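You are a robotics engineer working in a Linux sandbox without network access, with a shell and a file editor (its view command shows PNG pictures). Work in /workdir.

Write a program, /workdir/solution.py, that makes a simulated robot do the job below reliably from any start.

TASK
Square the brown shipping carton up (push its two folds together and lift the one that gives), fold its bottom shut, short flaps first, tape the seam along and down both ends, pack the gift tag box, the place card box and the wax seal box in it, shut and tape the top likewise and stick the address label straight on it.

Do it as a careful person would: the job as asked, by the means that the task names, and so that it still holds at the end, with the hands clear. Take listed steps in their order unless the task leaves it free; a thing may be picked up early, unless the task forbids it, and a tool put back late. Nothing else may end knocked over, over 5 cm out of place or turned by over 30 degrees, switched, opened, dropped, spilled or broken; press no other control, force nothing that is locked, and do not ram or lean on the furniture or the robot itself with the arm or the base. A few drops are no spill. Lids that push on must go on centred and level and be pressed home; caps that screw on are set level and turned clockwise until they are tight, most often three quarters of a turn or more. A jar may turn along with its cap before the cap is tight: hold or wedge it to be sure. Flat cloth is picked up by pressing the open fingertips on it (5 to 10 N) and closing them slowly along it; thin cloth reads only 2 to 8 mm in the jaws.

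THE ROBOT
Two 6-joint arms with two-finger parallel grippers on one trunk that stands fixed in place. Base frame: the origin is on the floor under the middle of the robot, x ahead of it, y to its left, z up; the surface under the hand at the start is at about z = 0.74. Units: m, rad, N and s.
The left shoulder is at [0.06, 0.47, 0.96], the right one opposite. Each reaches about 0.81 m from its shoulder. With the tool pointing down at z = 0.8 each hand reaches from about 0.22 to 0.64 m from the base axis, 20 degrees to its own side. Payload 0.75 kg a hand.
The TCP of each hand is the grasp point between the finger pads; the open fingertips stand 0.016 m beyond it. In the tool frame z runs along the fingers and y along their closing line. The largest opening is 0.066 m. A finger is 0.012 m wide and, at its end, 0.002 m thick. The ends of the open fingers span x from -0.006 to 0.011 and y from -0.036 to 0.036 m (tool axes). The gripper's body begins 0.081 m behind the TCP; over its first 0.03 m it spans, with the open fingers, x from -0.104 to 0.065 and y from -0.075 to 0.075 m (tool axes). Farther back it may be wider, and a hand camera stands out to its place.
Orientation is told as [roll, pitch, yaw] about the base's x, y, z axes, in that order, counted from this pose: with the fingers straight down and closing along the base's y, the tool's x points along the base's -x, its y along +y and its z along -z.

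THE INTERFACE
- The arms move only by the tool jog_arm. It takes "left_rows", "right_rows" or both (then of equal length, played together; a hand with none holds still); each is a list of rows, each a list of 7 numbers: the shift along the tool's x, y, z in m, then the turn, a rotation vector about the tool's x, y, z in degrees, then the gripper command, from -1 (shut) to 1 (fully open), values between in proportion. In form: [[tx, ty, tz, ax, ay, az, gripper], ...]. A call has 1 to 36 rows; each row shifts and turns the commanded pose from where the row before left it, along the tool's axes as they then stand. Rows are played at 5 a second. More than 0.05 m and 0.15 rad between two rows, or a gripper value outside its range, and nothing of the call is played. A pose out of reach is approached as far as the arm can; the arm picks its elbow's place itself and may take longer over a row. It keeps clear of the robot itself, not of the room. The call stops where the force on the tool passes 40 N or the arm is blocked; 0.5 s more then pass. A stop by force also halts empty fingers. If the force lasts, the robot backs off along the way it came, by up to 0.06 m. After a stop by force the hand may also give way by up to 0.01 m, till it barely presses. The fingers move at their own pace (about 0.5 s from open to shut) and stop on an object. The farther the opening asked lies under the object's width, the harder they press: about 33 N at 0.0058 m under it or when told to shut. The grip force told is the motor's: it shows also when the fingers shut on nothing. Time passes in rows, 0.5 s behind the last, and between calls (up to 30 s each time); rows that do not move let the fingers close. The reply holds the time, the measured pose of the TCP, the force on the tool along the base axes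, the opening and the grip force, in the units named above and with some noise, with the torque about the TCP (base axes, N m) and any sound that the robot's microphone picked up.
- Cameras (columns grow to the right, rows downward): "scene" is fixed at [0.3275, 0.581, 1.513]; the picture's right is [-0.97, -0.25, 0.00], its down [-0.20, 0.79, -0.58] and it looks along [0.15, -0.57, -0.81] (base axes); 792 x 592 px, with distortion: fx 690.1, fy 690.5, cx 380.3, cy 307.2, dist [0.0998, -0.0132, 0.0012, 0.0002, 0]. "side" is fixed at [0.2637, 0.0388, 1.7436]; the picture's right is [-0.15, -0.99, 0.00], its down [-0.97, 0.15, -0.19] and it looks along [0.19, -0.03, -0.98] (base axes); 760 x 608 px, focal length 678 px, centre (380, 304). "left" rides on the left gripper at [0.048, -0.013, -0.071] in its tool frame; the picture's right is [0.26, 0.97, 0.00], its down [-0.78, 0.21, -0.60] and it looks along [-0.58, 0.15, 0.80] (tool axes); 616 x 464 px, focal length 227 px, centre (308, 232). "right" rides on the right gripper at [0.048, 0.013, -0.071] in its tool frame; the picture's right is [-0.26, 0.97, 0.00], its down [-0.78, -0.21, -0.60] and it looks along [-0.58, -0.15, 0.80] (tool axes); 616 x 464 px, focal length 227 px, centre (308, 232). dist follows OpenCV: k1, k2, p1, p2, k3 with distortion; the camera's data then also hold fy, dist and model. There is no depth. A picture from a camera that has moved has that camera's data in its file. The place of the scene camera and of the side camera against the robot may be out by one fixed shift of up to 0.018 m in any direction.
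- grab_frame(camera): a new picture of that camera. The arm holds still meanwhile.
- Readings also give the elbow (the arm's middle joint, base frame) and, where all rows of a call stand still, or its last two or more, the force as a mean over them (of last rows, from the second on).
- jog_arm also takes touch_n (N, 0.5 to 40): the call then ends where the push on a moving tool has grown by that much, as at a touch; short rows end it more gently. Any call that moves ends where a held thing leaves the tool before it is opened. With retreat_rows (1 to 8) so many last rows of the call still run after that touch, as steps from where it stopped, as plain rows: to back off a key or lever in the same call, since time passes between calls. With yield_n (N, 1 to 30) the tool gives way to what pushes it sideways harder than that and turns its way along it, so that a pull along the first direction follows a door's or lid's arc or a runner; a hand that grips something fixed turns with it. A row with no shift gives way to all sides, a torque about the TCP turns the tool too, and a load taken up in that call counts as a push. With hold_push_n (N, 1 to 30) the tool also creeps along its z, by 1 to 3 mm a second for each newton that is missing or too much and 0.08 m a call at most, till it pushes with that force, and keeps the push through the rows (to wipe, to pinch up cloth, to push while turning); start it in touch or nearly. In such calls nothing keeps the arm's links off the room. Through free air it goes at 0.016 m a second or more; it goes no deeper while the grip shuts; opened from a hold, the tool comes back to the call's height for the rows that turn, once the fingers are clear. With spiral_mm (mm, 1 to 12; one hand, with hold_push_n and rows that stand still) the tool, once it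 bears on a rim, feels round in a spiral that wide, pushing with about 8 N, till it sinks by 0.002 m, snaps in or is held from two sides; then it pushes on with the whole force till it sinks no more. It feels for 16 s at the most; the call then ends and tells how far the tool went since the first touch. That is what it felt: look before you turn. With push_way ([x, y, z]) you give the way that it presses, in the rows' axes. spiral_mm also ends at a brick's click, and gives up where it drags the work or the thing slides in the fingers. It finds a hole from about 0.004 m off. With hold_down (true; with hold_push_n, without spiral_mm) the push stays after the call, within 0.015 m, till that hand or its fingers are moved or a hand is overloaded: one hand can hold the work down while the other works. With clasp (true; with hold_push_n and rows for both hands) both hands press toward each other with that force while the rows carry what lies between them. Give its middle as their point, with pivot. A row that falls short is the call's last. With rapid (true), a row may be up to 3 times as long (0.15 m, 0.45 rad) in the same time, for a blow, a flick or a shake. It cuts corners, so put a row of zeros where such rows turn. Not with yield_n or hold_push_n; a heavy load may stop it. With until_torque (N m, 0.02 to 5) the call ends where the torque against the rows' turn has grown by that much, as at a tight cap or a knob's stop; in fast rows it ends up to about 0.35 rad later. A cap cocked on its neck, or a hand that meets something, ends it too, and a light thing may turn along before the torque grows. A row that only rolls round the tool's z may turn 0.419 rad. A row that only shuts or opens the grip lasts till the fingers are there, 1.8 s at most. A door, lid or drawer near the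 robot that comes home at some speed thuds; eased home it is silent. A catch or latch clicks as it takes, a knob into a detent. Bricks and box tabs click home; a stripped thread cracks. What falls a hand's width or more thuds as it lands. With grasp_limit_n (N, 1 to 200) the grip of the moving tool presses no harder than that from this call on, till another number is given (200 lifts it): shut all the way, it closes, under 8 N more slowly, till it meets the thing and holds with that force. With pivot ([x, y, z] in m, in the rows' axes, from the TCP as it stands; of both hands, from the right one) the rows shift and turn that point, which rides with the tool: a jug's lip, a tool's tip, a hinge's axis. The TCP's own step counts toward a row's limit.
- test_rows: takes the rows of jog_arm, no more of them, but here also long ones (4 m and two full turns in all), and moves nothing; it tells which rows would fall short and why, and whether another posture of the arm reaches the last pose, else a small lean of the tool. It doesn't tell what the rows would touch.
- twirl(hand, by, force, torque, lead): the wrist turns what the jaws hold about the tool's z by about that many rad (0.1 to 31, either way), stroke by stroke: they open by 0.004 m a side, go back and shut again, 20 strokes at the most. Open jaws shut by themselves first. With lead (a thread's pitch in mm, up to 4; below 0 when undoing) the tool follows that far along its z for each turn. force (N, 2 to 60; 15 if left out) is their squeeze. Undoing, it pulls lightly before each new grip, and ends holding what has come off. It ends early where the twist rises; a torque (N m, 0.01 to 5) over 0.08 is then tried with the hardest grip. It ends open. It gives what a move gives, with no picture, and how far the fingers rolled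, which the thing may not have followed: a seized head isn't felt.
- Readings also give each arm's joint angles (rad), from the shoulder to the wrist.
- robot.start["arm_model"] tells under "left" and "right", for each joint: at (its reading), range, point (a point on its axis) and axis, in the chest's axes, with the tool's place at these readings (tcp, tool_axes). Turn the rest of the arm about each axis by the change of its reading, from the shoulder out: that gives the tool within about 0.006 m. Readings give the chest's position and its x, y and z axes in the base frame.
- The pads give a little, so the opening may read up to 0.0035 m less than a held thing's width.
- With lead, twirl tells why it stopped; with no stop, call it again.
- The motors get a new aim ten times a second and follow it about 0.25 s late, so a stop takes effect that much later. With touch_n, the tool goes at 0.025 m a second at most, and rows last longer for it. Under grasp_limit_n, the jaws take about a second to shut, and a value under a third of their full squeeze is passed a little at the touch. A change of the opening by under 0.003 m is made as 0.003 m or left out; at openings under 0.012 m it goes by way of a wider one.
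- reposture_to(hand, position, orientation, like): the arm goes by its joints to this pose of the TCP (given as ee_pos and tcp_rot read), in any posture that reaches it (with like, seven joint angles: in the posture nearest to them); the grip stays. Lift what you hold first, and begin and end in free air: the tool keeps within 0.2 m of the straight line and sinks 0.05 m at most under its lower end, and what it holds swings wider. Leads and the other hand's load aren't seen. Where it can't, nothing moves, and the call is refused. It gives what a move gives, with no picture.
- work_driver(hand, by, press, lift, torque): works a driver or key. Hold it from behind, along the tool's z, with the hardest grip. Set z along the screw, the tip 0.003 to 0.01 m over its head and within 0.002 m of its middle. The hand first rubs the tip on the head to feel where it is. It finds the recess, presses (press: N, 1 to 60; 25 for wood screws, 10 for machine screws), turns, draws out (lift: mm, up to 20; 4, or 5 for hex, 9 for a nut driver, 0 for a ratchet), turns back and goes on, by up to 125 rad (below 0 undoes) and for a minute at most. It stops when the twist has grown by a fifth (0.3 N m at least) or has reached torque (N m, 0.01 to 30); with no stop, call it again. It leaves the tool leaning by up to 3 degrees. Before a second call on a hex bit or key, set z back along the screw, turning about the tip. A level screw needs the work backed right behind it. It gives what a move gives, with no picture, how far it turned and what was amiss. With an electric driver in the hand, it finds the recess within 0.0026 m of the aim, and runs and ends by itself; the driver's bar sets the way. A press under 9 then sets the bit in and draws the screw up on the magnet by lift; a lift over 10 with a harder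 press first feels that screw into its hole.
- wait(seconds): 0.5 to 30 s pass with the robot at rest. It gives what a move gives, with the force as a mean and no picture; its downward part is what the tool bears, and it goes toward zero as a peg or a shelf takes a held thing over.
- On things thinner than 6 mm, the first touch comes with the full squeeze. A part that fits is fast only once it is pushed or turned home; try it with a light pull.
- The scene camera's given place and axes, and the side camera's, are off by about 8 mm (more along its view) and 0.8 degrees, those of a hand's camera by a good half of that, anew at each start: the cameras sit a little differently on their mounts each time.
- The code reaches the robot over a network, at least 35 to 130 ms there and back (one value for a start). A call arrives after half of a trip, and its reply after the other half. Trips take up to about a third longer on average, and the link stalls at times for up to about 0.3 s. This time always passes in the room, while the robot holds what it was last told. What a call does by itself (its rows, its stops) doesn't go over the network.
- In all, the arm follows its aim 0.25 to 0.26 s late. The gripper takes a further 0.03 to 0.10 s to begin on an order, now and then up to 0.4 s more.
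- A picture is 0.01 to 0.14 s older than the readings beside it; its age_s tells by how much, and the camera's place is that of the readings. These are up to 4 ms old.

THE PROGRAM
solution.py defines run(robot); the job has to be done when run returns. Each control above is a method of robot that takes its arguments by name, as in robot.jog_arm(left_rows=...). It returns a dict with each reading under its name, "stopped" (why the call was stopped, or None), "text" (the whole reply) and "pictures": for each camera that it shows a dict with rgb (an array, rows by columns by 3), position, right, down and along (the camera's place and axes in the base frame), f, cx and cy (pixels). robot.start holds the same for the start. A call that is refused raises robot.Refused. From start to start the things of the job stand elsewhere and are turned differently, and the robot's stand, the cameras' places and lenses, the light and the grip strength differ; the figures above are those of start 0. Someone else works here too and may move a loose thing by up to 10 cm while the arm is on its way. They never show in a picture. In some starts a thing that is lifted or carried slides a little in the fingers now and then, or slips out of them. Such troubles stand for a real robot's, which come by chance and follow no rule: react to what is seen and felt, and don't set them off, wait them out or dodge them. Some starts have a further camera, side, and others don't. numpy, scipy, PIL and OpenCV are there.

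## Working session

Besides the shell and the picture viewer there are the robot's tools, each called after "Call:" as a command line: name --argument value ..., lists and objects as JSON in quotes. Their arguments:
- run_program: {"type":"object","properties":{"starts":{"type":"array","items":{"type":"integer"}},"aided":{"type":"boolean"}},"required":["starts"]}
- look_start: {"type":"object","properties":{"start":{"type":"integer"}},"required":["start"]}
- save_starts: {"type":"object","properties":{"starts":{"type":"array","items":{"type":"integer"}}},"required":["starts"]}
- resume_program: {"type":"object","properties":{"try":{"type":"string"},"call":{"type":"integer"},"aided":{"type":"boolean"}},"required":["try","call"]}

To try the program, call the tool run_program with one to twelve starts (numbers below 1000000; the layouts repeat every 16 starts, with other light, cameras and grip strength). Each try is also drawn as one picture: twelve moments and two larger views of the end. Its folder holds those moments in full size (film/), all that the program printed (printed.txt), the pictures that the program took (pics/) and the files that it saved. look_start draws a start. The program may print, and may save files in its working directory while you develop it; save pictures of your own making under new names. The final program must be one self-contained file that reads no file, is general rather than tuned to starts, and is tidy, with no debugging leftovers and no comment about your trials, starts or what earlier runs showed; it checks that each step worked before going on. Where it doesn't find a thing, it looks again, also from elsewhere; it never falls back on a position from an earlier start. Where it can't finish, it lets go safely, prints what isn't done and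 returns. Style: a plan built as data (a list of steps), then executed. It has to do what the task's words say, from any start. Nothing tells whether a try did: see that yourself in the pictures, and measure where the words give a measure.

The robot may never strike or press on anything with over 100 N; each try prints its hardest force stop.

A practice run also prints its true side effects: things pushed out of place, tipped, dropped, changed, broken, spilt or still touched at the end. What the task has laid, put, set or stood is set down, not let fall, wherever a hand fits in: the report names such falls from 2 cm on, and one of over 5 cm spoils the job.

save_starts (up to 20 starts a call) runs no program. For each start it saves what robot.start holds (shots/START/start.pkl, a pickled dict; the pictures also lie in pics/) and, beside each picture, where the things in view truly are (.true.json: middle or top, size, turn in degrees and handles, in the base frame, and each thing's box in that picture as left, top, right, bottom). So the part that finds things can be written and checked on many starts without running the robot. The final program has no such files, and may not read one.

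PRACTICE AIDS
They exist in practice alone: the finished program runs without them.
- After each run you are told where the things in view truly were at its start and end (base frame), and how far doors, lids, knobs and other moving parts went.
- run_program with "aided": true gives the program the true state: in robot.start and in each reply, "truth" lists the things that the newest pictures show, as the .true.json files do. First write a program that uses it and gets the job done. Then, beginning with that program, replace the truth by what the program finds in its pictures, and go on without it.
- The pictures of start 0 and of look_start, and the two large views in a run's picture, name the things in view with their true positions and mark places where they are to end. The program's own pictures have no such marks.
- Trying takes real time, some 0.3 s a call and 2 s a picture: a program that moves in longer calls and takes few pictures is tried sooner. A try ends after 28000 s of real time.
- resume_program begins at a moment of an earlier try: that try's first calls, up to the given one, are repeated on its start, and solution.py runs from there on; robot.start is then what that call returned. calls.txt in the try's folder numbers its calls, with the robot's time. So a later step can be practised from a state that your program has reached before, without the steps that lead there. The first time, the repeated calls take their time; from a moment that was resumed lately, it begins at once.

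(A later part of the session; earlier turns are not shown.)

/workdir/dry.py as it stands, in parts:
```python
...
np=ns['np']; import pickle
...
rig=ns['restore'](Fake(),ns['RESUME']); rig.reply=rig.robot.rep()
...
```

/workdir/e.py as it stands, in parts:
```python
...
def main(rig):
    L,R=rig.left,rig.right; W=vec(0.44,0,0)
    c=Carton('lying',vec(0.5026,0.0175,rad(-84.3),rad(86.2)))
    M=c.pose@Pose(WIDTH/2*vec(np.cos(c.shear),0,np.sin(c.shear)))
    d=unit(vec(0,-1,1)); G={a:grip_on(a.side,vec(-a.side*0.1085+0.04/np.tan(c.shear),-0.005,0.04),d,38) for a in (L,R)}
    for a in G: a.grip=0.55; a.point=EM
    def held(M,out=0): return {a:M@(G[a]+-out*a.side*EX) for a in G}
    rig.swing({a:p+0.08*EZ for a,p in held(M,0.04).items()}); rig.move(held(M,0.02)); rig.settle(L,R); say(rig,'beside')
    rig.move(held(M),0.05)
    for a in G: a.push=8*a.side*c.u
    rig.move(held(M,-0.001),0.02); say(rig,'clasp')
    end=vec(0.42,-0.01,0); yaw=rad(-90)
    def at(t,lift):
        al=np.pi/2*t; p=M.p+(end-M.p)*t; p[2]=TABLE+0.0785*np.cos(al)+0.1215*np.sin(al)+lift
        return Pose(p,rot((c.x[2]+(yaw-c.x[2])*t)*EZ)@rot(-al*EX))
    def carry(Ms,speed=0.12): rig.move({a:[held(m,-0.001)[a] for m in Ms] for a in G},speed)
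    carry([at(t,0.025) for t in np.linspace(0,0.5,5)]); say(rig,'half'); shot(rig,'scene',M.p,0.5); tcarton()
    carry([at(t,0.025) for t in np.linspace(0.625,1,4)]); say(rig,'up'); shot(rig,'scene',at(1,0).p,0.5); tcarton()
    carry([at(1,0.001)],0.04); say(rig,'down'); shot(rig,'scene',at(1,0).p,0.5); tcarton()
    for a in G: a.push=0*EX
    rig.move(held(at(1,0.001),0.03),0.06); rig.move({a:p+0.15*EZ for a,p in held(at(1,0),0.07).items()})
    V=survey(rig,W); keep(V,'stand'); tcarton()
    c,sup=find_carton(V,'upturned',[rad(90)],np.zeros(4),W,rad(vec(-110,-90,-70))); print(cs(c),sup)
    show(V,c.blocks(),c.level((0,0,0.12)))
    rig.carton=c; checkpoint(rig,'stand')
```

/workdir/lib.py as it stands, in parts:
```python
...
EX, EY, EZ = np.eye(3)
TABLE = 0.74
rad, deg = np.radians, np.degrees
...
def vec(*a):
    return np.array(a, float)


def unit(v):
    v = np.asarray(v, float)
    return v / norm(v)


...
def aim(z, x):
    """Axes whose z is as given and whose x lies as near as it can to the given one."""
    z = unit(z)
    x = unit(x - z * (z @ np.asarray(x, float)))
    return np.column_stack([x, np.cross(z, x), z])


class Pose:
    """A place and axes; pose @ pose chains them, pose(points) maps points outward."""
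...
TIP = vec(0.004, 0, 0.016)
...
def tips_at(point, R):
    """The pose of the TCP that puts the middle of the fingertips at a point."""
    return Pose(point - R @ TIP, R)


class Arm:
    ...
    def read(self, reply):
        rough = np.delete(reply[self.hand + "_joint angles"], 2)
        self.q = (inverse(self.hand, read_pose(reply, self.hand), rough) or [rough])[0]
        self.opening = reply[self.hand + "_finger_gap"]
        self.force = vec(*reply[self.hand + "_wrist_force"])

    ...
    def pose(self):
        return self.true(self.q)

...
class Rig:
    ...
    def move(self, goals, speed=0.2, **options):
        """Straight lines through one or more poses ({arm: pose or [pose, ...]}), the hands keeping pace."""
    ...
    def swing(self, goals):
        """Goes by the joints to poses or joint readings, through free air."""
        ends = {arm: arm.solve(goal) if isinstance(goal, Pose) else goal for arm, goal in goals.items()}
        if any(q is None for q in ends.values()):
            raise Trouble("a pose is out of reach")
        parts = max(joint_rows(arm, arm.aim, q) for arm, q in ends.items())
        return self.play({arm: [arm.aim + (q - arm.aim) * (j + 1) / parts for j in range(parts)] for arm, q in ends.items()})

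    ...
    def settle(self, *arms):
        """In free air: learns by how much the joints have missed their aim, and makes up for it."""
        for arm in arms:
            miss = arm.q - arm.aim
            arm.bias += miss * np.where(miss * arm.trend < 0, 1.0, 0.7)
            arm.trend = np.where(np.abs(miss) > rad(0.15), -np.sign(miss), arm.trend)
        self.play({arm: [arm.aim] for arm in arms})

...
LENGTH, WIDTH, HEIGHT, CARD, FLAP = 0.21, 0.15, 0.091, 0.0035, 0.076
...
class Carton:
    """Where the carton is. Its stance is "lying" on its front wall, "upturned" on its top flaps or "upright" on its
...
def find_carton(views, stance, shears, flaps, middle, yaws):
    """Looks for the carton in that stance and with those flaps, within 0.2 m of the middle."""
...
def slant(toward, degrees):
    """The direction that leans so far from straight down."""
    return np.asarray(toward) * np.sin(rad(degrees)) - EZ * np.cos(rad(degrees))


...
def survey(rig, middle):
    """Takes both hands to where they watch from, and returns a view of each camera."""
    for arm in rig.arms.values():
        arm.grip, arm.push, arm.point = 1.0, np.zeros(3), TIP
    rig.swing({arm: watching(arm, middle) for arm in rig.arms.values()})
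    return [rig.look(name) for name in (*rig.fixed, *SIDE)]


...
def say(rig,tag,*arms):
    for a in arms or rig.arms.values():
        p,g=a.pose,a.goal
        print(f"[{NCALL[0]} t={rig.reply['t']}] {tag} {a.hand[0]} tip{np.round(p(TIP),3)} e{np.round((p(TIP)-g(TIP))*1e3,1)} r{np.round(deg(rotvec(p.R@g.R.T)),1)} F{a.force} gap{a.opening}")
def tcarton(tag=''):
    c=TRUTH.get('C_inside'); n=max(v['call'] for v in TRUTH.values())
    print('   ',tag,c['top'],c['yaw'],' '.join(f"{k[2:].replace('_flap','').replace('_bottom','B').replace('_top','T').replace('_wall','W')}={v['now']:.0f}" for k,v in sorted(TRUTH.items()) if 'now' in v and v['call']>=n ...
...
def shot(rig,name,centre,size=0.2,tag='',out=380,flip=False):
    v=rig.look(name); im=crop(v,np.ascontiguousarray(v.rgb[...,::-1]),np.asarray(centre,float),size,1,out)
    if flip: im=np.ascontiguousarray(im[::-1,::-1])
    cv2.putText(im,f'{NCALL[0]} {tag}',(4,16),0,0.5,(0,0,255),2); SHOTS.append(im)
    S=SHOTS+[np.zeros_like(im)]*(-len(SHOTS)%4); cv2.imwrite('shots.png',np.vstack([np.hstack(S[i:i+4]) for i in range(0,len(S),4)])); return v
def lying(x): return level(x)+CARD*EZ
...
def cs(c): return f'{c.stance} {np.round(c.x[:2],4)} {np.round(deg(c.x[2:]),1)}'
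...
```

View /workdir/v/s.png

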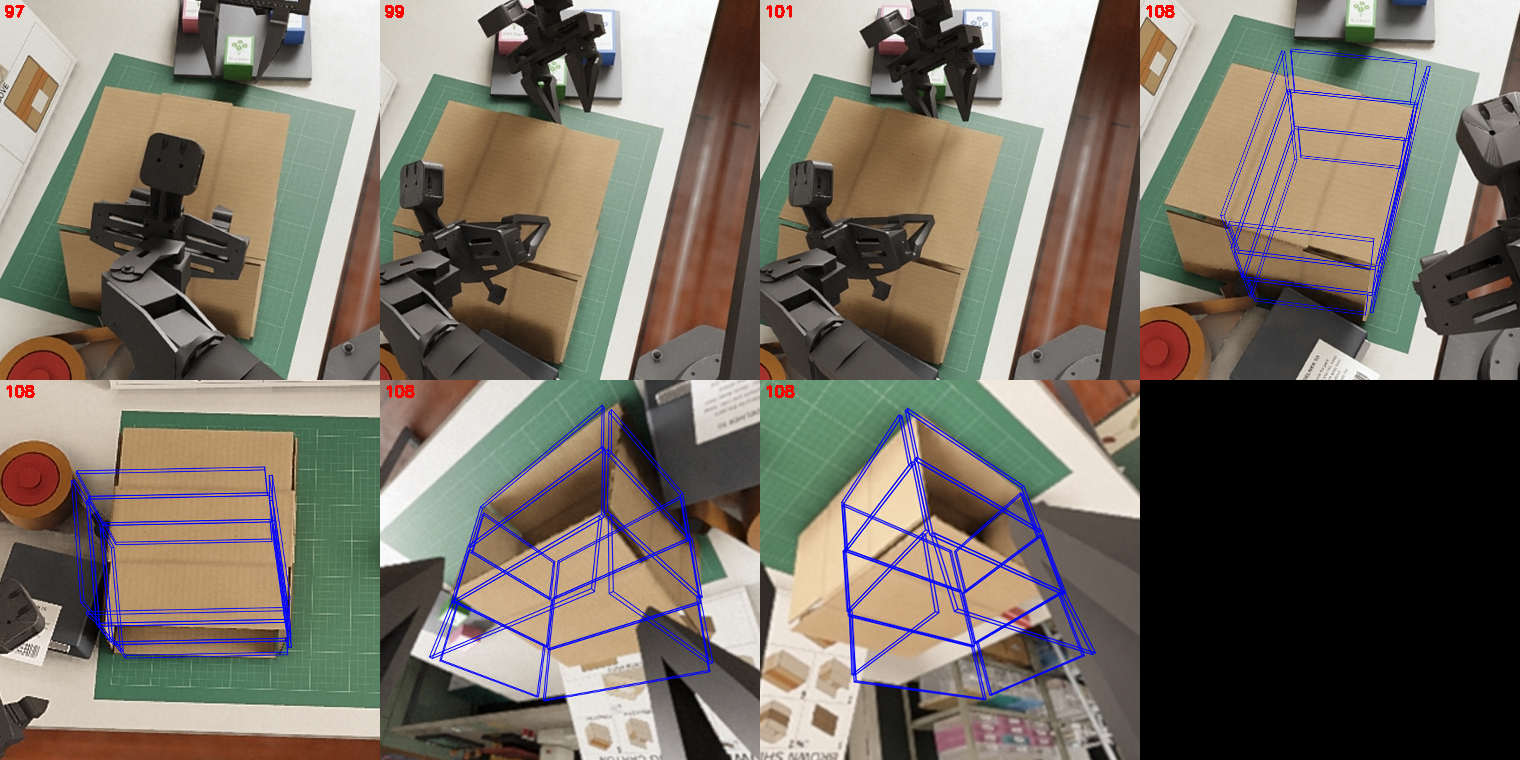

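```bash
cd /workdir && python3 - <<'EOF'
s=open('e.py').read()
i=s.index("    carry([at(t,0.025) for t in np.linspace(0,0.5,5)])")
s=s[:i]+'''    shot(rig,'scene',M.p,0.4); shot(rig,'right',R.pose.p,0.15); tcarton()
    for t,l in ((0,0.006),(0,0.015),(0,0.025),(0.12,0.025),(0.25,0.025)):
        carry([at(t,l)],0.05); say(rig,f'{t} {l}'); shot(rig,'scene',M.p,0.4); tcarton()
    shot(rig,'right',R.pose.p,0.15)
'''
open('e.py','w').write(s)
EOF
./mk e.py && python3 dry.py
```

```text
dry ok, t= 13.600000000000001
```

Call:
resume_program --try "033_start15" --call 90 --aided true

```text
start 15: the program ran to its end; ended at 142 s after 18 calls; force stops 0; side effects: none; picture: runs/035_start15/film.png
truly, at the start (base frame, m): brown shipping carton middle [0.482, 0.034, 0.742], turned -87.0 degrees; gift tag box middle [0.605, -0.354, 0.764], turned -165.0 degrees; brown shipping carton inside top [0.443, 0.032, 0.818], turned -87.0 degrees; place card box middle [0.462, -0.381, 0.763], turned -165.0 degrees; wax seal box middle [0.513, -0.29, 0.766], turned -165.0 degrees; address label middle [0.383, 0.266, 0.815], turned -103.0 degrees; brown shipping carton left bottom flap middle [0.401, 0.06, 0.748], turned to 0.0 degrees (shut 90.0, open 0.0); brown shipping carton front bottom flap middle [0.399, 0.029, 0.742], turned to 0.0 degrees (shut 90.0, open 0.0); brown shipping carton left wall middle [0.481, 0.064, 0.748], turned to 2.0 degrees (shut 90.0, open 0.0); label feeder middle [0.427, 0.256, 0.777], turned -103.0 degrees; brown shipping carton back bottom flap middle [0.406, -0.12, 0.751], turned to 0.0 degrees (shut 90.0, open 0.0); brown shipping carton left top flap middle [0.561, 0.068, 0.748], turned to 0.0 degrees (shut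 90.0, open 0.0); brown shipping carton front top flap middle [0.566, 0.038, 0.742], turned to 0.0 degrees (shut 90.0, open 0.0); brown shipping carton back wall middle [0.49, -0.116, 0.751], turned to 178.0 degrees (shut 90.0, open 0.0); brown shipping carton back top flap middle [0.574, -0.112, 0.751], turned to 0.0 degrees (shut 90.0, open 0.0); red tape gun middle [0.58, 0.33, 0.769], turned -90.0 degrees
truly, at the end (base frame, m): brown shipping carton middle [0.498, 0.063, 0.742], turned -86.0 degrees; gift tag box middle [0.605, -0.354, 0.764], turned -165.0 degrees; place card box middle [0.462, -0.381, 0.763], turned -165.0 degrees; wax seal box middle [0.511, -0.267, 0.766], turned -166.0 degrees; address label middle [0.383, 0.266, 0.815], turned -103.0 degrees; brown shipping carton back wall middle [0.5, 0.027, 0.891], turned to 104.0 degrees (shut 90.0, open 0.0); brown shipping carton back bottom flap middle [0.417, 0.021, 0.891], turned to 0.0 degrees (shut 90.0, open 0.0); brown shipping carton right wall middle [0.507, -0.061, 0.816], turned to 76.0 degrees (shut 90.0, open 0.0); brown shipping carton right bottom flap middle [0.427, -0.067, 0.816], turned to 0.1 degrees (shut 90.0, open 0.0); brown shipping carton left wall middle [0.491, 0.152, 0.817], turned to 76.0 degrees (shut 90.0, open 0.0); brown shipping carton left bottom flap middle [0.411, 0.146, 0.817], turned to 0.3 degrees (shut 90.0, open 0.0); brown shipping carton back top flap middle [0.584, 0.034, 0.891], turned to 0.1 degrees (shut 90.0, open 0.0); brown shipping carton right top flap middle [0.587, -0.055, 0.816], turned to -0.0 degrees (shut 90.0, open 0.0); brown shipping carton left top flap middle [0.571, 0.158, 0.817], turned to 0.2 degrees (shut 90.0, open 0.0); brown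 shipping carton front bottom flap middle [0.414, 0.057, 0.742], turned to 0.4 degrees (shut 90.0, open 0.0); label feeder middle [0.427, 0.256, 0.777], turned -103.0 degrees
truly, parts that move: brown shipping carton left bottom flap turns from 90 (shut) to 0 (open) degrees: 0 at the start, 0 to 0.3 on the way, 0.3 at the end; brown shipping carton front bottom flap turns from 90 (shut) to 0 (open) degrees: 0 at the start, 0 to 0.4 on the way, 0.4 at the end; brown shipping carton left wall turns from 90 (shut) to 0 (open) degrees: 2 at the start, 2 to 86.7 on the way, 76 at the end; brown shipping carton back bottom flap turns from 90 (shut) to 0 (open) degrees: 0 at the start, 0 to 0 on the way, 0 at the end; brown shipping carton left top flap turns from 90 (shut) to 0 (open) degrees: 0 at the start, 0 to 0.2 on the way, 0.2 at the end; brown shipping carton front top flap turns from 90 (shut) to 0 (open) degrees: 0 at the start, 0 to 1.3 on the way, 1.3 at the end; brown shipping carton back wall turns from 90 (shut) to 0 (open) degrees: 178 at the start, 93.3 to 178 on the way, 104 at the end; brown shipping carton back top flap turns from 90 (shut) to 0 (open) degrees: 0 at the start, 0 to 0.1 on the way, 0.1 at the end
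```

```bash
cd /workdir && ./last
```

```text
## runs/035_start15
[93 t=131.8] beside l tip[0.488 0.14  0.856] e[-0.3 -0.8  0.8] r[ 0.1 -0.   0.3] F[ 0.5  0.2 -6.1] gap0.0508
[93 t=131.8] beside r tip[ 0.514 -0.119  0.856] e[0.1 1.9 0.4] r[ 0.1 -0.4  0.3] F[-5.4 -2.   2.3] gap0.0508
[95 t=133.6] clasp l tip[0.49  0.121 0.854] e[-0.1  0.9 -1.9] r[ 0.5 -0.1  0.2] F[-7.  12.4  3.3] gap0.0508
[95 t=133.6] clasp r tip[ 0.517 -0.104  0.853] e[ 4.9 -4.1 -2.7] r[-0.1  0.1 -0.9] F[ -5.8 -11.4   2.5] gap0.0508
     [0.458, 0.013, 0.819] -84.0 backB=0 backT=0 backW=93 frontB=0 leftB=0 leftT=0 leftW=87 rightB=-0 rightT=0 rightW=87
[98 t=134.8] 0 0.006 l tip[0.477 0.102 0.864] e[-13.7 -17.5   2. ] r[-0.1 -0.3 -2.2] F[-1.7  1.4 -5.8] gap0.0508
[98 t=134.8] 0 0.006 r tip[ 0.498 -0.082  0.86 ] e[-14.2  18.2  -1.3] r[-0.3 -0.1  2.4] F[-0.2 -0.4 -5.9] gap0.0508
     [0.459, 0.058, 0.86] -76.0 backB=0 backW=130 frontB=0 frontT=1 leftB=0 leftT=0 leftW=50 rightB=-0 rightT=0 rightW=50
[100 t=135.9] 0 0.015 l tip[0.476 0.101 0.874] e[-13.8 -18.5   3. ] r[-0.3 -0.4 -2.2] F[-0.7  1.3 -7.3] gap0.0508
[100 t=135.9] 0 0.015 r tip[ 0.496 -0.08   0.87 ] e[-16.   20.5  -1.1] r[-0.1 -0.1  2.8] F[ 0.2 -0.8 -6.7] gap0.0508
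     [0.459, 0.059, 0.861] -76.0 backB=0 backW=130 frontB=0 frontT=1 leftB=0 leftT=0 leftW=50 rightB=-0 rightT=0 rightW=50
[102 t=136.9] 0 0.025 l tip[0.476 0.101 0.884] e[-14.  -18.8   3.5] r[-0.4 -0.6 -2.3] F[-0.2  1.1 -6.1] gap0.0508
[102 t=136.9] 0 0.025 r tip[ 0.496 -0.079  0.88 ] e[-15.7  21.3  -0.8] r[-0.   0.1  2.9] F[ 0.6 -1.9 -6.8] gap0.0508
     [0.46, 0.061, 0.861] -75.0 backB=0 backT=0 backW=130 frontB=0 leftB=0 leftT=0 leftW=50 rightB=-0 rightT=0 rightW=50
[104 t=139.2] 0.12 0.025 l tip[0.475 0.1   0.904] e[-13.8 -17.3   1.8] r[-0.4 -0.3 -2.2] F[-0.4  0.9 -6.3] gap0.0512
[104 t=139.2] 0.12 0.025 r tip[ 0.493 -0.082  0.901] e[-14.6  20.3  -0.4] r[ 0.3 -0.3  2.7] F[-0.2  0.5 -7.1] gap0.0508
     [0.46, 0.064, 0.858] -75.0 backB=0 backT=0 backW=128 frontB=0 leftB=0 leftT=0 leftW=52 rightB=-0 rightT=0 rightW=52
[106 t=141.7] 0.25 0.025 l tip[0.472 0.095 0.923] e[-14.8 -20.1   4. ] r[-0.4 -0.2 -2.4] F[-1.9  0.5 -4.4] gap0.0508
[106 t=141.7] 0.25 0.025 r tip[ 0.485 -0.081  0.92 ] e[-18.   24.    0.4] r[0.1 0.  3.1] F[-0.1  1.8 -4.8] gap0.0508
     [0.46, 0.064, 0.858] -75.0 backB=0 backT=0 backW=104 frontB=0 leftB=0 leftT=0 leftW=76 rightB=0 rightT=-0 rightW=76
```

View /workdir/v/s.png

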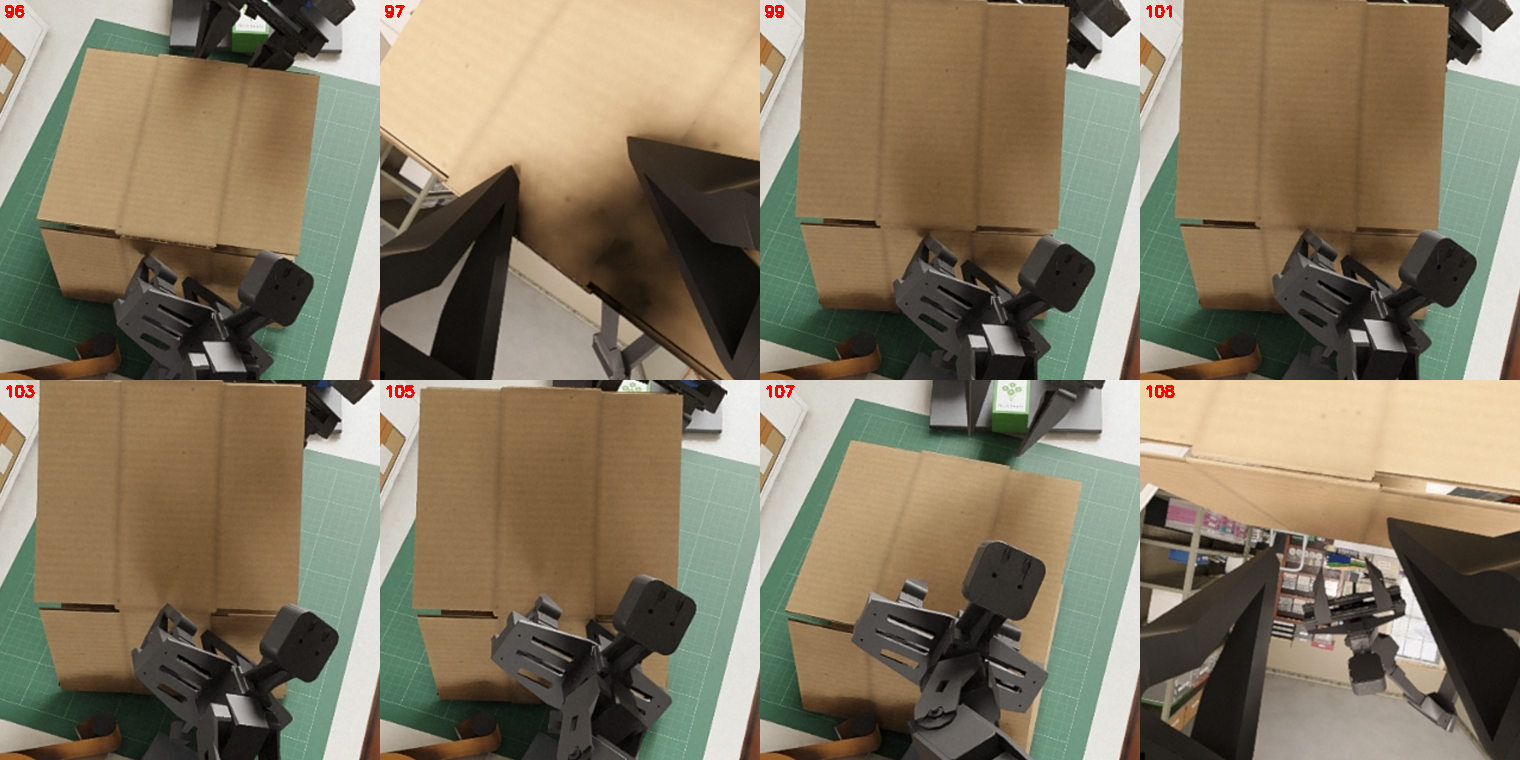

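```bash
cd /workdir && cat > e.py <<'EOF'
RESUME='/workdir/runs/033_start15/ck_square.pkl'
EM=vec(-0.001,0,0.016)
def grip_on(side,spot,d,lean,flip=1):
    z=np.cos(rad(lean))*side*EX-np.sin(rad(lean))*d; Rg=aim(z,-d); return Pose(spot-Rg@EM,Rg)
def main(rig):
    L,R=rig.left,rig.right; W=vec(0.46,0,0)
    c=Carton('lying',vec(0.5026,0.0175,rad(-84.3),rad(86.2)))
    for d,lean,n in ((EZ,25,0.04),(unit(vec(0,-1,1)),38,0.04)):
        M=c.pose@Pose(WIDTH/2*vec(np.cos(c.shear),0,np.sin(c.shear)))
        G={a:grip_on(a.side,vec(-a.side*0.1085+n/np.tan(c.shear),0,n),d,lean) for a in (L,R)}
        for a in G: a.grip=0.55; a.point=EM
        def held(M,out=0): return {a:M@(G[a]+-out*a.side*EX) for a in G}
        rig.swing({a:p+0.08*EZ for a,p in held(M,0.04).items()}); rig.move(held(M,0.02)); rig.settle(L,R)
        rig.move(held(M),0.05)
        for F,l in ((3,0),(3,0.008),(3,0.025),(6,0.026),(10,0.027),(3,0.002)):
            for a in G: a.push=F*a.side*c.u
            rig.move(held(M+l*EZ,0),0.03); say(rig,f'F{F} l{l}'); shot(rig,'scene',M.p,0.45,f'F{F} l{l}',300); tcarton()
            if TRUTH['C_left_wall']['now']<70: break
        for a in G: a.push=0*EX
        rig.move(held(M,0.03),0.06); rig.move({a:p+0.15*EZ for a,p in held(M,0.07).items()})
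        V=survey(rig,W); c,sup=find_carton(V,'lying',rad(vec(70,90)),np.zeros(4),W,rad(vec(-100,-80))); print(cs(c),sup)
        if c.shear<rad(80): break
EOF
./mk e.py && python3 dry.py
```

```text
dry ok, t= 17.200000000000003
```

Call:
resume_program --try "033_start15" --call 90 --aided true

```text
start 15: the program ran to its end; ended at 145 s after 21 calls; force stops 0; side effects: none; picture: runs/036_start15/film.png
truly, at the start (base frame, m): brown shipping carton middle [0.482, 0.034, 0.742], turned -87.0 degrees; gift tag box middle [0.605, -0.354, 0.764], turned -165.0 degrees; brown shipping carton inside top [0.443, 0.032, 0.818], turned -87.0 degrees; place card box middle [0.462, -0.381, 0.763], turned -165.0 degrees; wax seal box middle [0.513, -0.29, 0.766], turned -165.0 degrees; address label middle [0.383, 0.266, 0.815], turned -103.0 degrees; brown shipping carton left bottom flap middle [0.401, 0.06, 0.748], turned to 0.0 degrees (shut 90.0, open 0.0); brown shipping carton front bottom flap middle [0.399, 0.029, 0.742], turned to 0.0 degrees (shut 90.0, open 0.0); brown shipping carton left wall middle [0.481, 0.064, 0.748], turned to 2.0 degrees (shut 90.0, open 0.0); label feeder middle [0.427, 0.256, 0.777], turned -103.0 degrees; brown shipping carton back bottom flap middle [0.406, -0.12, 0.751], turned to 0.0 degrees (shut 90.0, open 0.0); brown shipping carton left top flap middle [0.561, 0.068, 0.748], turned to 0.0 degrees (shut 90.0, open 0.0); brown shipping carton front top flap middle [0.566, 0.038, 0.742], turned to 0.0 degrees (shut 90.0, open 0.0); brown shipping carton back wall middle [0.49, -0.116, 0.751], turned to 178.0 degrees (shut 90.0, open 0.0); brown shipping carton back top flap middle [0.574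, -0.112, 0.751], turned to 0.0 degrees (shut 90.0, open 0.0); red tape gun middle [0.58, 0.33, 0.769], turned -90.0 degrees
truly, at the end (base frame, m): brown shipping carton middle [0.489, 0.067, 0.742], turned -83.0 degrees; gift tag box middle [0.605, -0.354, 0.764], turned -165.0 degrees; brown shipping carton inside top [0.45, 0.061, 0.818], turned -83.0 degrees; place card box middle [0.462, -0.381, 0.763], turned -165.0 degrees; wax seal box middle [0.511, -0.267, 0.766], turned -166.0 degrees; address label middle [0.383, 0.266, 0.815], turned -103.0 degrees; brown shipping carton left bottom flap middle [0.4, 0.133, 0.813], turned to 0.3 degrees (shut 90.0, open 0.0); brown shipping carton back bottom flap middle [0.414, -0.002, 0.884], turned to 0.0 degrees (shut 90.0, open 0.0); brown shipping carton right bottom flap middle [0.428, -0.079, 0.812], turned to -0.0 degrees (shut 90.0, open 0.0); brown shipping carton left wall middle [0.479, 0.143, 0.813], turned to 66.9 degrees (shut 90.0, open 0.0); label feeder middle [0.427, 0.256, 0.777], turned -103.0 degrees; brown shipping carton back wall middle [0.497, 0.008, 0.884], turned to 113.1 degrees (shut 90.0, open 0.0); brown shipping carton right wall middle [0.507, -0.068, 0.812], turned to 66.9 degrees (shut 90.0, open 0.0); brown shipping carton left top flap middle [0.559, 0.153, 0.813], turned to 0.2 degrees (shut 90.0, open 0.0); brown shipping carton front bottom flap middle [0.406, 0.056, 0.742], turned to 0.2 degrees (shut 90.0, open 0.0); brown shipping carton back top flap middle [0.58, 0.019, 0.884], turned to 0.0 degrees (shut 90.0, open 0.0)
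truly, parts that move: brown shipping carton left bottom flap turns from 90 (shut) to 0 (open) degrees: 0 at the start, 0 to 0.3 on the way, 0.3 at the end; brown shipping carton front bottom flap turns from 90 (shut) to 0 (open) degrees: 0 at the start, 0 to 0.2 on the way, 0.2 at the end; brown shipping carton left wall turns from 90 (shut) to 0 (open) degrees: 2 at the start, 2 to 86.4 on the way, 66.9 at the end; brown shipping carton back bottom flap turns from 90 (shut) to 0 (open) degrees: 0 at the start, 0 to 0 on the way, 0 at the end; brown shipping carton left top flap turns from 90 (shut) to 0 (open) degrees: 0 at the start, 0 to 0.2 on the way, 0.2 at the end; brown shipping carton front top flap turns from 90 (shut) to 0 (open) degrees: 0 at the start, 0 to 1.3 on the way, 1 at the end; brown shipping carton back wall turns from 90 (shut) to 0 (open) degrees: 178 at the start, 93.6 to 178 on the way, 113.1 at the end; brown shipping carton back top flap turns from 90 (shut) to 0 (open) degrees: 0 at the start, 0 to 0 on the way, 0 at the end
```

```bash
cd /workdir && ./last
```

```text
## runs/036_start15
[95 t=133.1] F3 l0 l tip[0.495 0.121 0.853] e[ 2.3  1.5 -1.3] r[-0.  -0.2  0.5] F[-7.7  6.7  2.1] gap0.0508
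[95 t=133.1] F3 l0 r tip[ 0.518 -0.102  0.853] e[ 3.6 -1.5 -1. ] r[-0.  -0.1 -0.5] F[-9.3 -6.6  2.8] gap0.0508
     [0.458, 0.013, 0.819] -84.0 backB=0 backT=0 backW=94 frontT=1 leftB=0 leftT=0 leftW=86 rightB=-0 rightT=0 rightW=86
[97 t=134.3] F3 l0.008 l tip[0.495 0.121 0.862] e[2.8 1.1 0.5] r[-0.1 -0.7  0.5] F[ 4.7  1.2 -6.8] gap0.0508
[97 t=134.3] F3 l0.008 r tip[ 0.518 -0.101  0.86 ] e[ 3.9 -1.3 -1.5] r[-0.1 -0.6 -0.3] F[ 9.7 -1.2 -6.3] gap0.0508
     [0.458, 0.013, 0.819] -84.0 backB=0 backT=0 backW=94 frontT=1 leftB=0 leftT=0 leftW=86 rightB=-0 rightT=0 rightW=86
[99 t=135.8] F3 l0.025 l tip[0.494 0.121 0.877] e[ 1.3  1.2 -1.7] r[-0.  -0.2  0.2] F[-2.   3.1 -6.1] gap0.0508
[99 t=135.8] F3 l0.025 r tip[ 0.517 -0.102  0.876] e[ 2.9 -1.4 -3. ] r[-0.2 -0.2 -0.2] F[ 3.8 -1.3 -6.3] gap0.0508
     [0.458, 0.013, 0.819] -84.0 backB=0 backT=0 backW=94 frontT=1 leftB=0 leftT=0 leftW=86 rightB=-0 rightT=0 rightW=86
[101 t=136.9] F6 l0.026 l tip[0.494 0.121 0.881] e[1.9 0.9 1. ] r[-0.1 -0.4  0.2] F[ 1.   5.2 -4.8] gap0.0508
[101 t=136.9] F6 l0.026 r tip[ 0.517 -0.102  0.877] e[ 3.  -1.4 -2.8] r[-0.2 -0.3 -0.1] F[ 5.8 -3.4 -6.5] gap0.0508
     [0.458, 0.013, 0.819] -84.0 backB=0 backT=0 backW=94 frontT=1 leftB=0 leftT=0 leftW=86 rightB=-0 rightT=0 rightW=86
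[103 t=138.2] F10 l0.027 l tip[0.477 0.099 0.884] e[-15.4 -20.6   2.8] r[-0.7 -0.2 -2.5] F[ 1.6 -0.2 -4.2] gap0.0508
[103 t=138.2] F10 l0.027 r tip[ 0.492 -0.071  0.88 ] e[-22.3  28.7  -0.7] r[0.2 0.3 3.3] F[ 0.6  0.  -7.1] gap0.0508
     [0.442, 0.087, 0.853] -86.0 backB=0 backT=0 backW=137 frontB=0 leftB=0 leftT=0 leftW=43 rightB=-0 rightT=0 rightW=43
lying [0.4948 0.0666] [-82.7  67.    1.4   1.1   0.7  -1. ] 0.7
```

```bash
cd /workdir
cat > e.py <<'EOF'
RESUME='/workdir/runs/033_start15/ck_square.pkl'
def main(rig):
    L,R=rig.left,rig.right; W=vec(0.46,0,0)
    c=Carton('lying',vec(0.5026,0.0175,rad(-84.3),rad(86.2)))
    M=c.pose@Pose(WIDTH/2*vec(np.cos(c.shear),0,np.sin(c.shear))); n=0.04
    for name,lean,x,E,g in (('yside',35,-EY,vec(0.004,0,0.0172),-1),('flat',0,-EZ,TIP,0.55),('+x',35,vec(0,-0.3,1),vec(0.008,0,0.016),-1)):
        G={}
        for a in (L,R):
            Rg=aim(np.cos(rad(lean))*a.side*EX-np.sin(rad(lean))*EZ,x); nn=n+0.022*(lean==0)
            G[a]=Pose(vec(-a.side*0.1085+nn/np.tan(c.shear),0,nn)-Rg@E,Rg); a.grip=g; a.point=E
        def held(M,out=0): return {a:M@(G[a]+-out*a.side*EX) for a in G}
        rig.swing({a:p+0.12*EZ for a,p in held(M,0.06).items()}); rig.move(held(M,0.02)); rig.settle(L,R)
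        rig.move(held(M),0.05)
        for F,l in ((5,0),(5,0.012),(5,0.0)):
            for a in G: a.push=F*a.side*c.u
            rig.move(held(M+l*EZ,0),0.03)
            if l: say(rig,f'{name} F{F} l{l}'); shot(rig,'scene',M.p,0.45,f'F{F} l{l}',300); tcarton()
        for a in G: a.push=0*EX
        rig.move(held(M,0.03),0.06); rig.move({a:p+0.12*EZ for a,p in held(M,0.06).items()})
EOF
./mk e.py && python3 dry.py
```

```text
dry ok, t= 37.0
```

Call:
resume_program --try "033_start15" --call 90 --aided true

```text
start 15: the program ran to its end; ended at 165 s after 30 calls; force stops 0; side effects: none; picture: runs/037_start15/film.png
truly, at the start (base frame, m): brown shipping carton middle [0.482, 0.034, 0.742], turned -87.0 degrees; gift tag box middle [0.605, -0.354, 0.764], turned -165.0 degrees; brown shipping carton inside top [0.443, 0.032, 0.818], turned -87.0 degrees; place card box middle [0.462, -0.381, 0.763], turned -165.0 degrees; wax seal box middle [0.513, -0.29, 0.766], turned -165.0 degrees; address label middle [0.383, 0.266, 0.815], turned -103.0 degrees; brown shipping carton left bottom flap middle [0.401, 0.06, 0.748], turned to 0.0 degrees (shut 90.0, open 0.0); brown shipping carton front bottom flap middle [0.399, 0.029, 0.742], turned to 0.0 degrees (shut 90.0, open 0.0); brown shipping carton left wall middle [0.481, 0.064, 0.748], turned to 2.0 degrees (shut 90.0, open 0.0); label feeder middle [0.427, 0.256, 0.777], turned -103.0 degrees; brown shipping carton back bottom flap middle [0.406, -0.12, 0.751], turned to 0.0 degrees (shut 90.0, open 0.0); brown shipping carton left top flap middle [0.561, 0.068, 0.748], turned to 0.0 degrees (shut 90.0, open 0.0); brown shipping carton front top flap middle [0.566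, 0.038, 0.742], turned to 0.0 degrees (shut 90.0, open 0.0); brown shipping carton back wall middle [0.49, -0.116, 0.751], turned to 178.0 degrees (shut 90.0, open 0.0); brown shipping carton back top flap middle [0.574, -0.112, 0.751], turned to 0.0 degrees (shut 90.0, open 0.0); red tape gun middle [0.58, 0.33, 0.769], turned -90.0 degrees
truly, at the end (base frame, m): brown shipping carton middle [0.499, 0.016, 0.742], turned -84.0 degrees; gift tag box middle [0.605, -0.354, 0.764], turned -165.0 degrees; place card box middle [0.462, -0.381, 0.763], turned -165.0 degrees; wax seal box middle [0.511, -0.267, 0.766], turned -166.0 degrees; address label middle [0.383, 0.266, 0.815], turned -103.0 degrees; brown shipping carton right wall middle [0.51, -0.095, 0.818], turned to 86.4 degrees (shut 90.0, open 0.0); brown shipping carton left wall middle [0.489, 0.118, 0.819], turned to 86.4 degrees (shut 90.0, open 0.0); brown shipping carton right top flap middle [0.589, -0.087, 0.818], turned to 0.0 degrees (shut 90.0, open 0.0); brown shipping carton left top flap middle [0.568, 0.125, 0.819], turned to 0.2 degrees (shut 90.0, open 0.0); brown shipping carton right bottom flap middle [0.43, -0.103, 0.818], turned to -0.0 degrees (shut 90.0, open 0.0); brown shipping carton left bottom flap middle [0.409, 0.109, 0.819], turned to 0.3 degrees (shut 90.0, open 0.0); brown shipping carton back wall middle [0.5, 0.007, 0.895], turned to 93.6 degrees (shut 90.0, open 0.0); brown shipping carton back top flap middle [0.583, 0.015, 0.895], turned to 0.0 degrees (shut 90.0, open 0.0); brown shipping carton back bottom flap middle [0.416, -0.002, 0.895], turned to 0.0 degrees (shut 90.0, open 0.0); label feeder middle [0.427, 0.256, 0.777], turned -103.0 degrees; red tape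 gun middle [0.58, 0.331, 0.769], turned -90.0 degrees
truly, parts that move: brown shipping carton left bottom flap turns from 90 (shut) to 0 (open) degrees: 0 at the start, 0 to 0.3 on the way, 0.3 at the end; brown shipping carton front bottom flap turns from 90 (shut) to 0 (open) degrees: 0 at the start, 0 to 0 on the way, 0 at the end; brown shipping carton left wall turns from 90 (shut) to 0 (open) degrees: 2 at the start, 2 to 89.6 on the way, 86.4 at the end; brown shipping carton back bottom flap turns from 90 (shut) to 0 (open) degrees: 0 at the start, 0 to 0 on the way, 0 at the end; brown shipping carton left top flap turns from 90 (shut) to 0 (open) degrees: 0 at the start, 0 to 0.2 on the way, 0.2 at the end; brown shipping carton front top flap turns from 90 (shut) to 0 (open) degrees: 0 at the start, 0 to 1.3 on the way, 1.2 at the end; brown shipping carton back wall turns from 90 (shut) to 0 (open) degrees: 178 at the start, 90.4 to 178 on the way, 93.6 at the end; brown shipping carton back top flap turns from 90 (shut) to 0 (open) degrees: 0 at the start, 0 to 0 on the way, 0 at the end
```

```bash
cd /workdir && ./last
```

```text
## runs/037_start15
[96 t=134.1] yside F5 l0.012 l tip[0.493 0.119 0.871] e[ 0.2 -0.  -0.3] r[0.  0.1 0.2] F[-1.   4.2 -6.1] gap0.0
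[96 t=134.1] yside F5 l0.012 r tip[ 0.516 -0.099  0.867] e[ 1.5 -0.2 -4.3] r[ 0.1  0.5 -0.3] F[ 3.8 -2.7 -5.7] gap0.0
     [0.458, 0.013, 0.819] -84.0 backB=0 backT=0 backW=94 frontT=1 leftB=0 leftT=0 leftW=86 rightB=-0 rightT=0 rightW=86
[106 t=146.7] flat F5 l0.012 l tip[0.495 0.117 0.889] e[ 1.8  0.4 -3.4] r[ 0.2  0.3 -0. ] F[ 9.1  1.1 -9.3] gap0.0512
[106 t=146.7] flat F5 l0.012 r tip[ 0.516 -0.101  0.888] e[ 1.3 -1.7 -4.4] r[-0.2  0.6 -0.1] F[11.7 -1.8 -8.2] gap0.0512
     [0.458, 0.013, 0.819] -84.0 backB=0 backT=0 backW=91 frontT=1 leftB=0 leftT=0 leftW=89 rightB=-0 rightT=0 rightW=89
[116 t=160.9] +x F5 l0.012 l tip[0.496 0.121 0.867] e[ 2.7  0.8 -0.4] r[-0.3 -0.   0.4] F[ 0.7  4.6 -6.2] gap0.0
[116 t=160.9] +x F5 l0.012 r tip[ 0.518 -0.102  0.864] e[ 1.8 -2.  -3.5] r[ 0.2  0.5 -0.2] F[ 2.  -4.7 -6. ] gap0.0
     [0.458, 0.013, 0.819] -84.0 backB=0 backT=0 backW=93 frontT=1 leftB=0 leftT=0 leftW=87 rightB=-0 rightT=0 rightW=87
```

```bash
cd /workdir
cat > e.py <<'EOF'
RESUME='/workdir/runs/017_start15/ck_cal.pkl'
def main(rig):
    L,R=rig.left,rig.right
    C=lying(rig.flat); u,v=C.R[:,0],C.R[:,1]; o=vec(*C.p[:2],TABLE)
    for a in (L,R): a.grip=0.5
    for name,vv,d in (('wall',0,-0.03*v),('flap',-0.08,0.03*v)):
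        P={L:tips_at(o-0.04*u+vv*v+0.007*EZ,aim(slant(u,20),-u)),R:tips_at(o+0.18*u+vv*v+0.007*EZ,aim(slant(-u,20),u))}
        rig.swing({a:p+0.08*EZ for a,p in P.items()}); rig.move({a:p+0.015*EZ for a,p in P.items()}); rig.settle(L,R)
        for a in P: a.push=-6*EZ
        rig.move(P,0.03); say(rig,name); tcarton()
        for k in (0.5,1):
            for a in P: a.push=-6*EZ+3*unit(d)
            rig.move({a:p+k*d for a,p in P.items()},0.03); say(rig,name); tcarton()
        for a in P: a.push=0*EZ
        rig.move({a:p+(d+0.05*EZ) for a,p in P.items()},0.1); tcarton()
EOF
./mk e.py && python3 dry.py
```

```text
dry ok, t= 17.599999999999998
```

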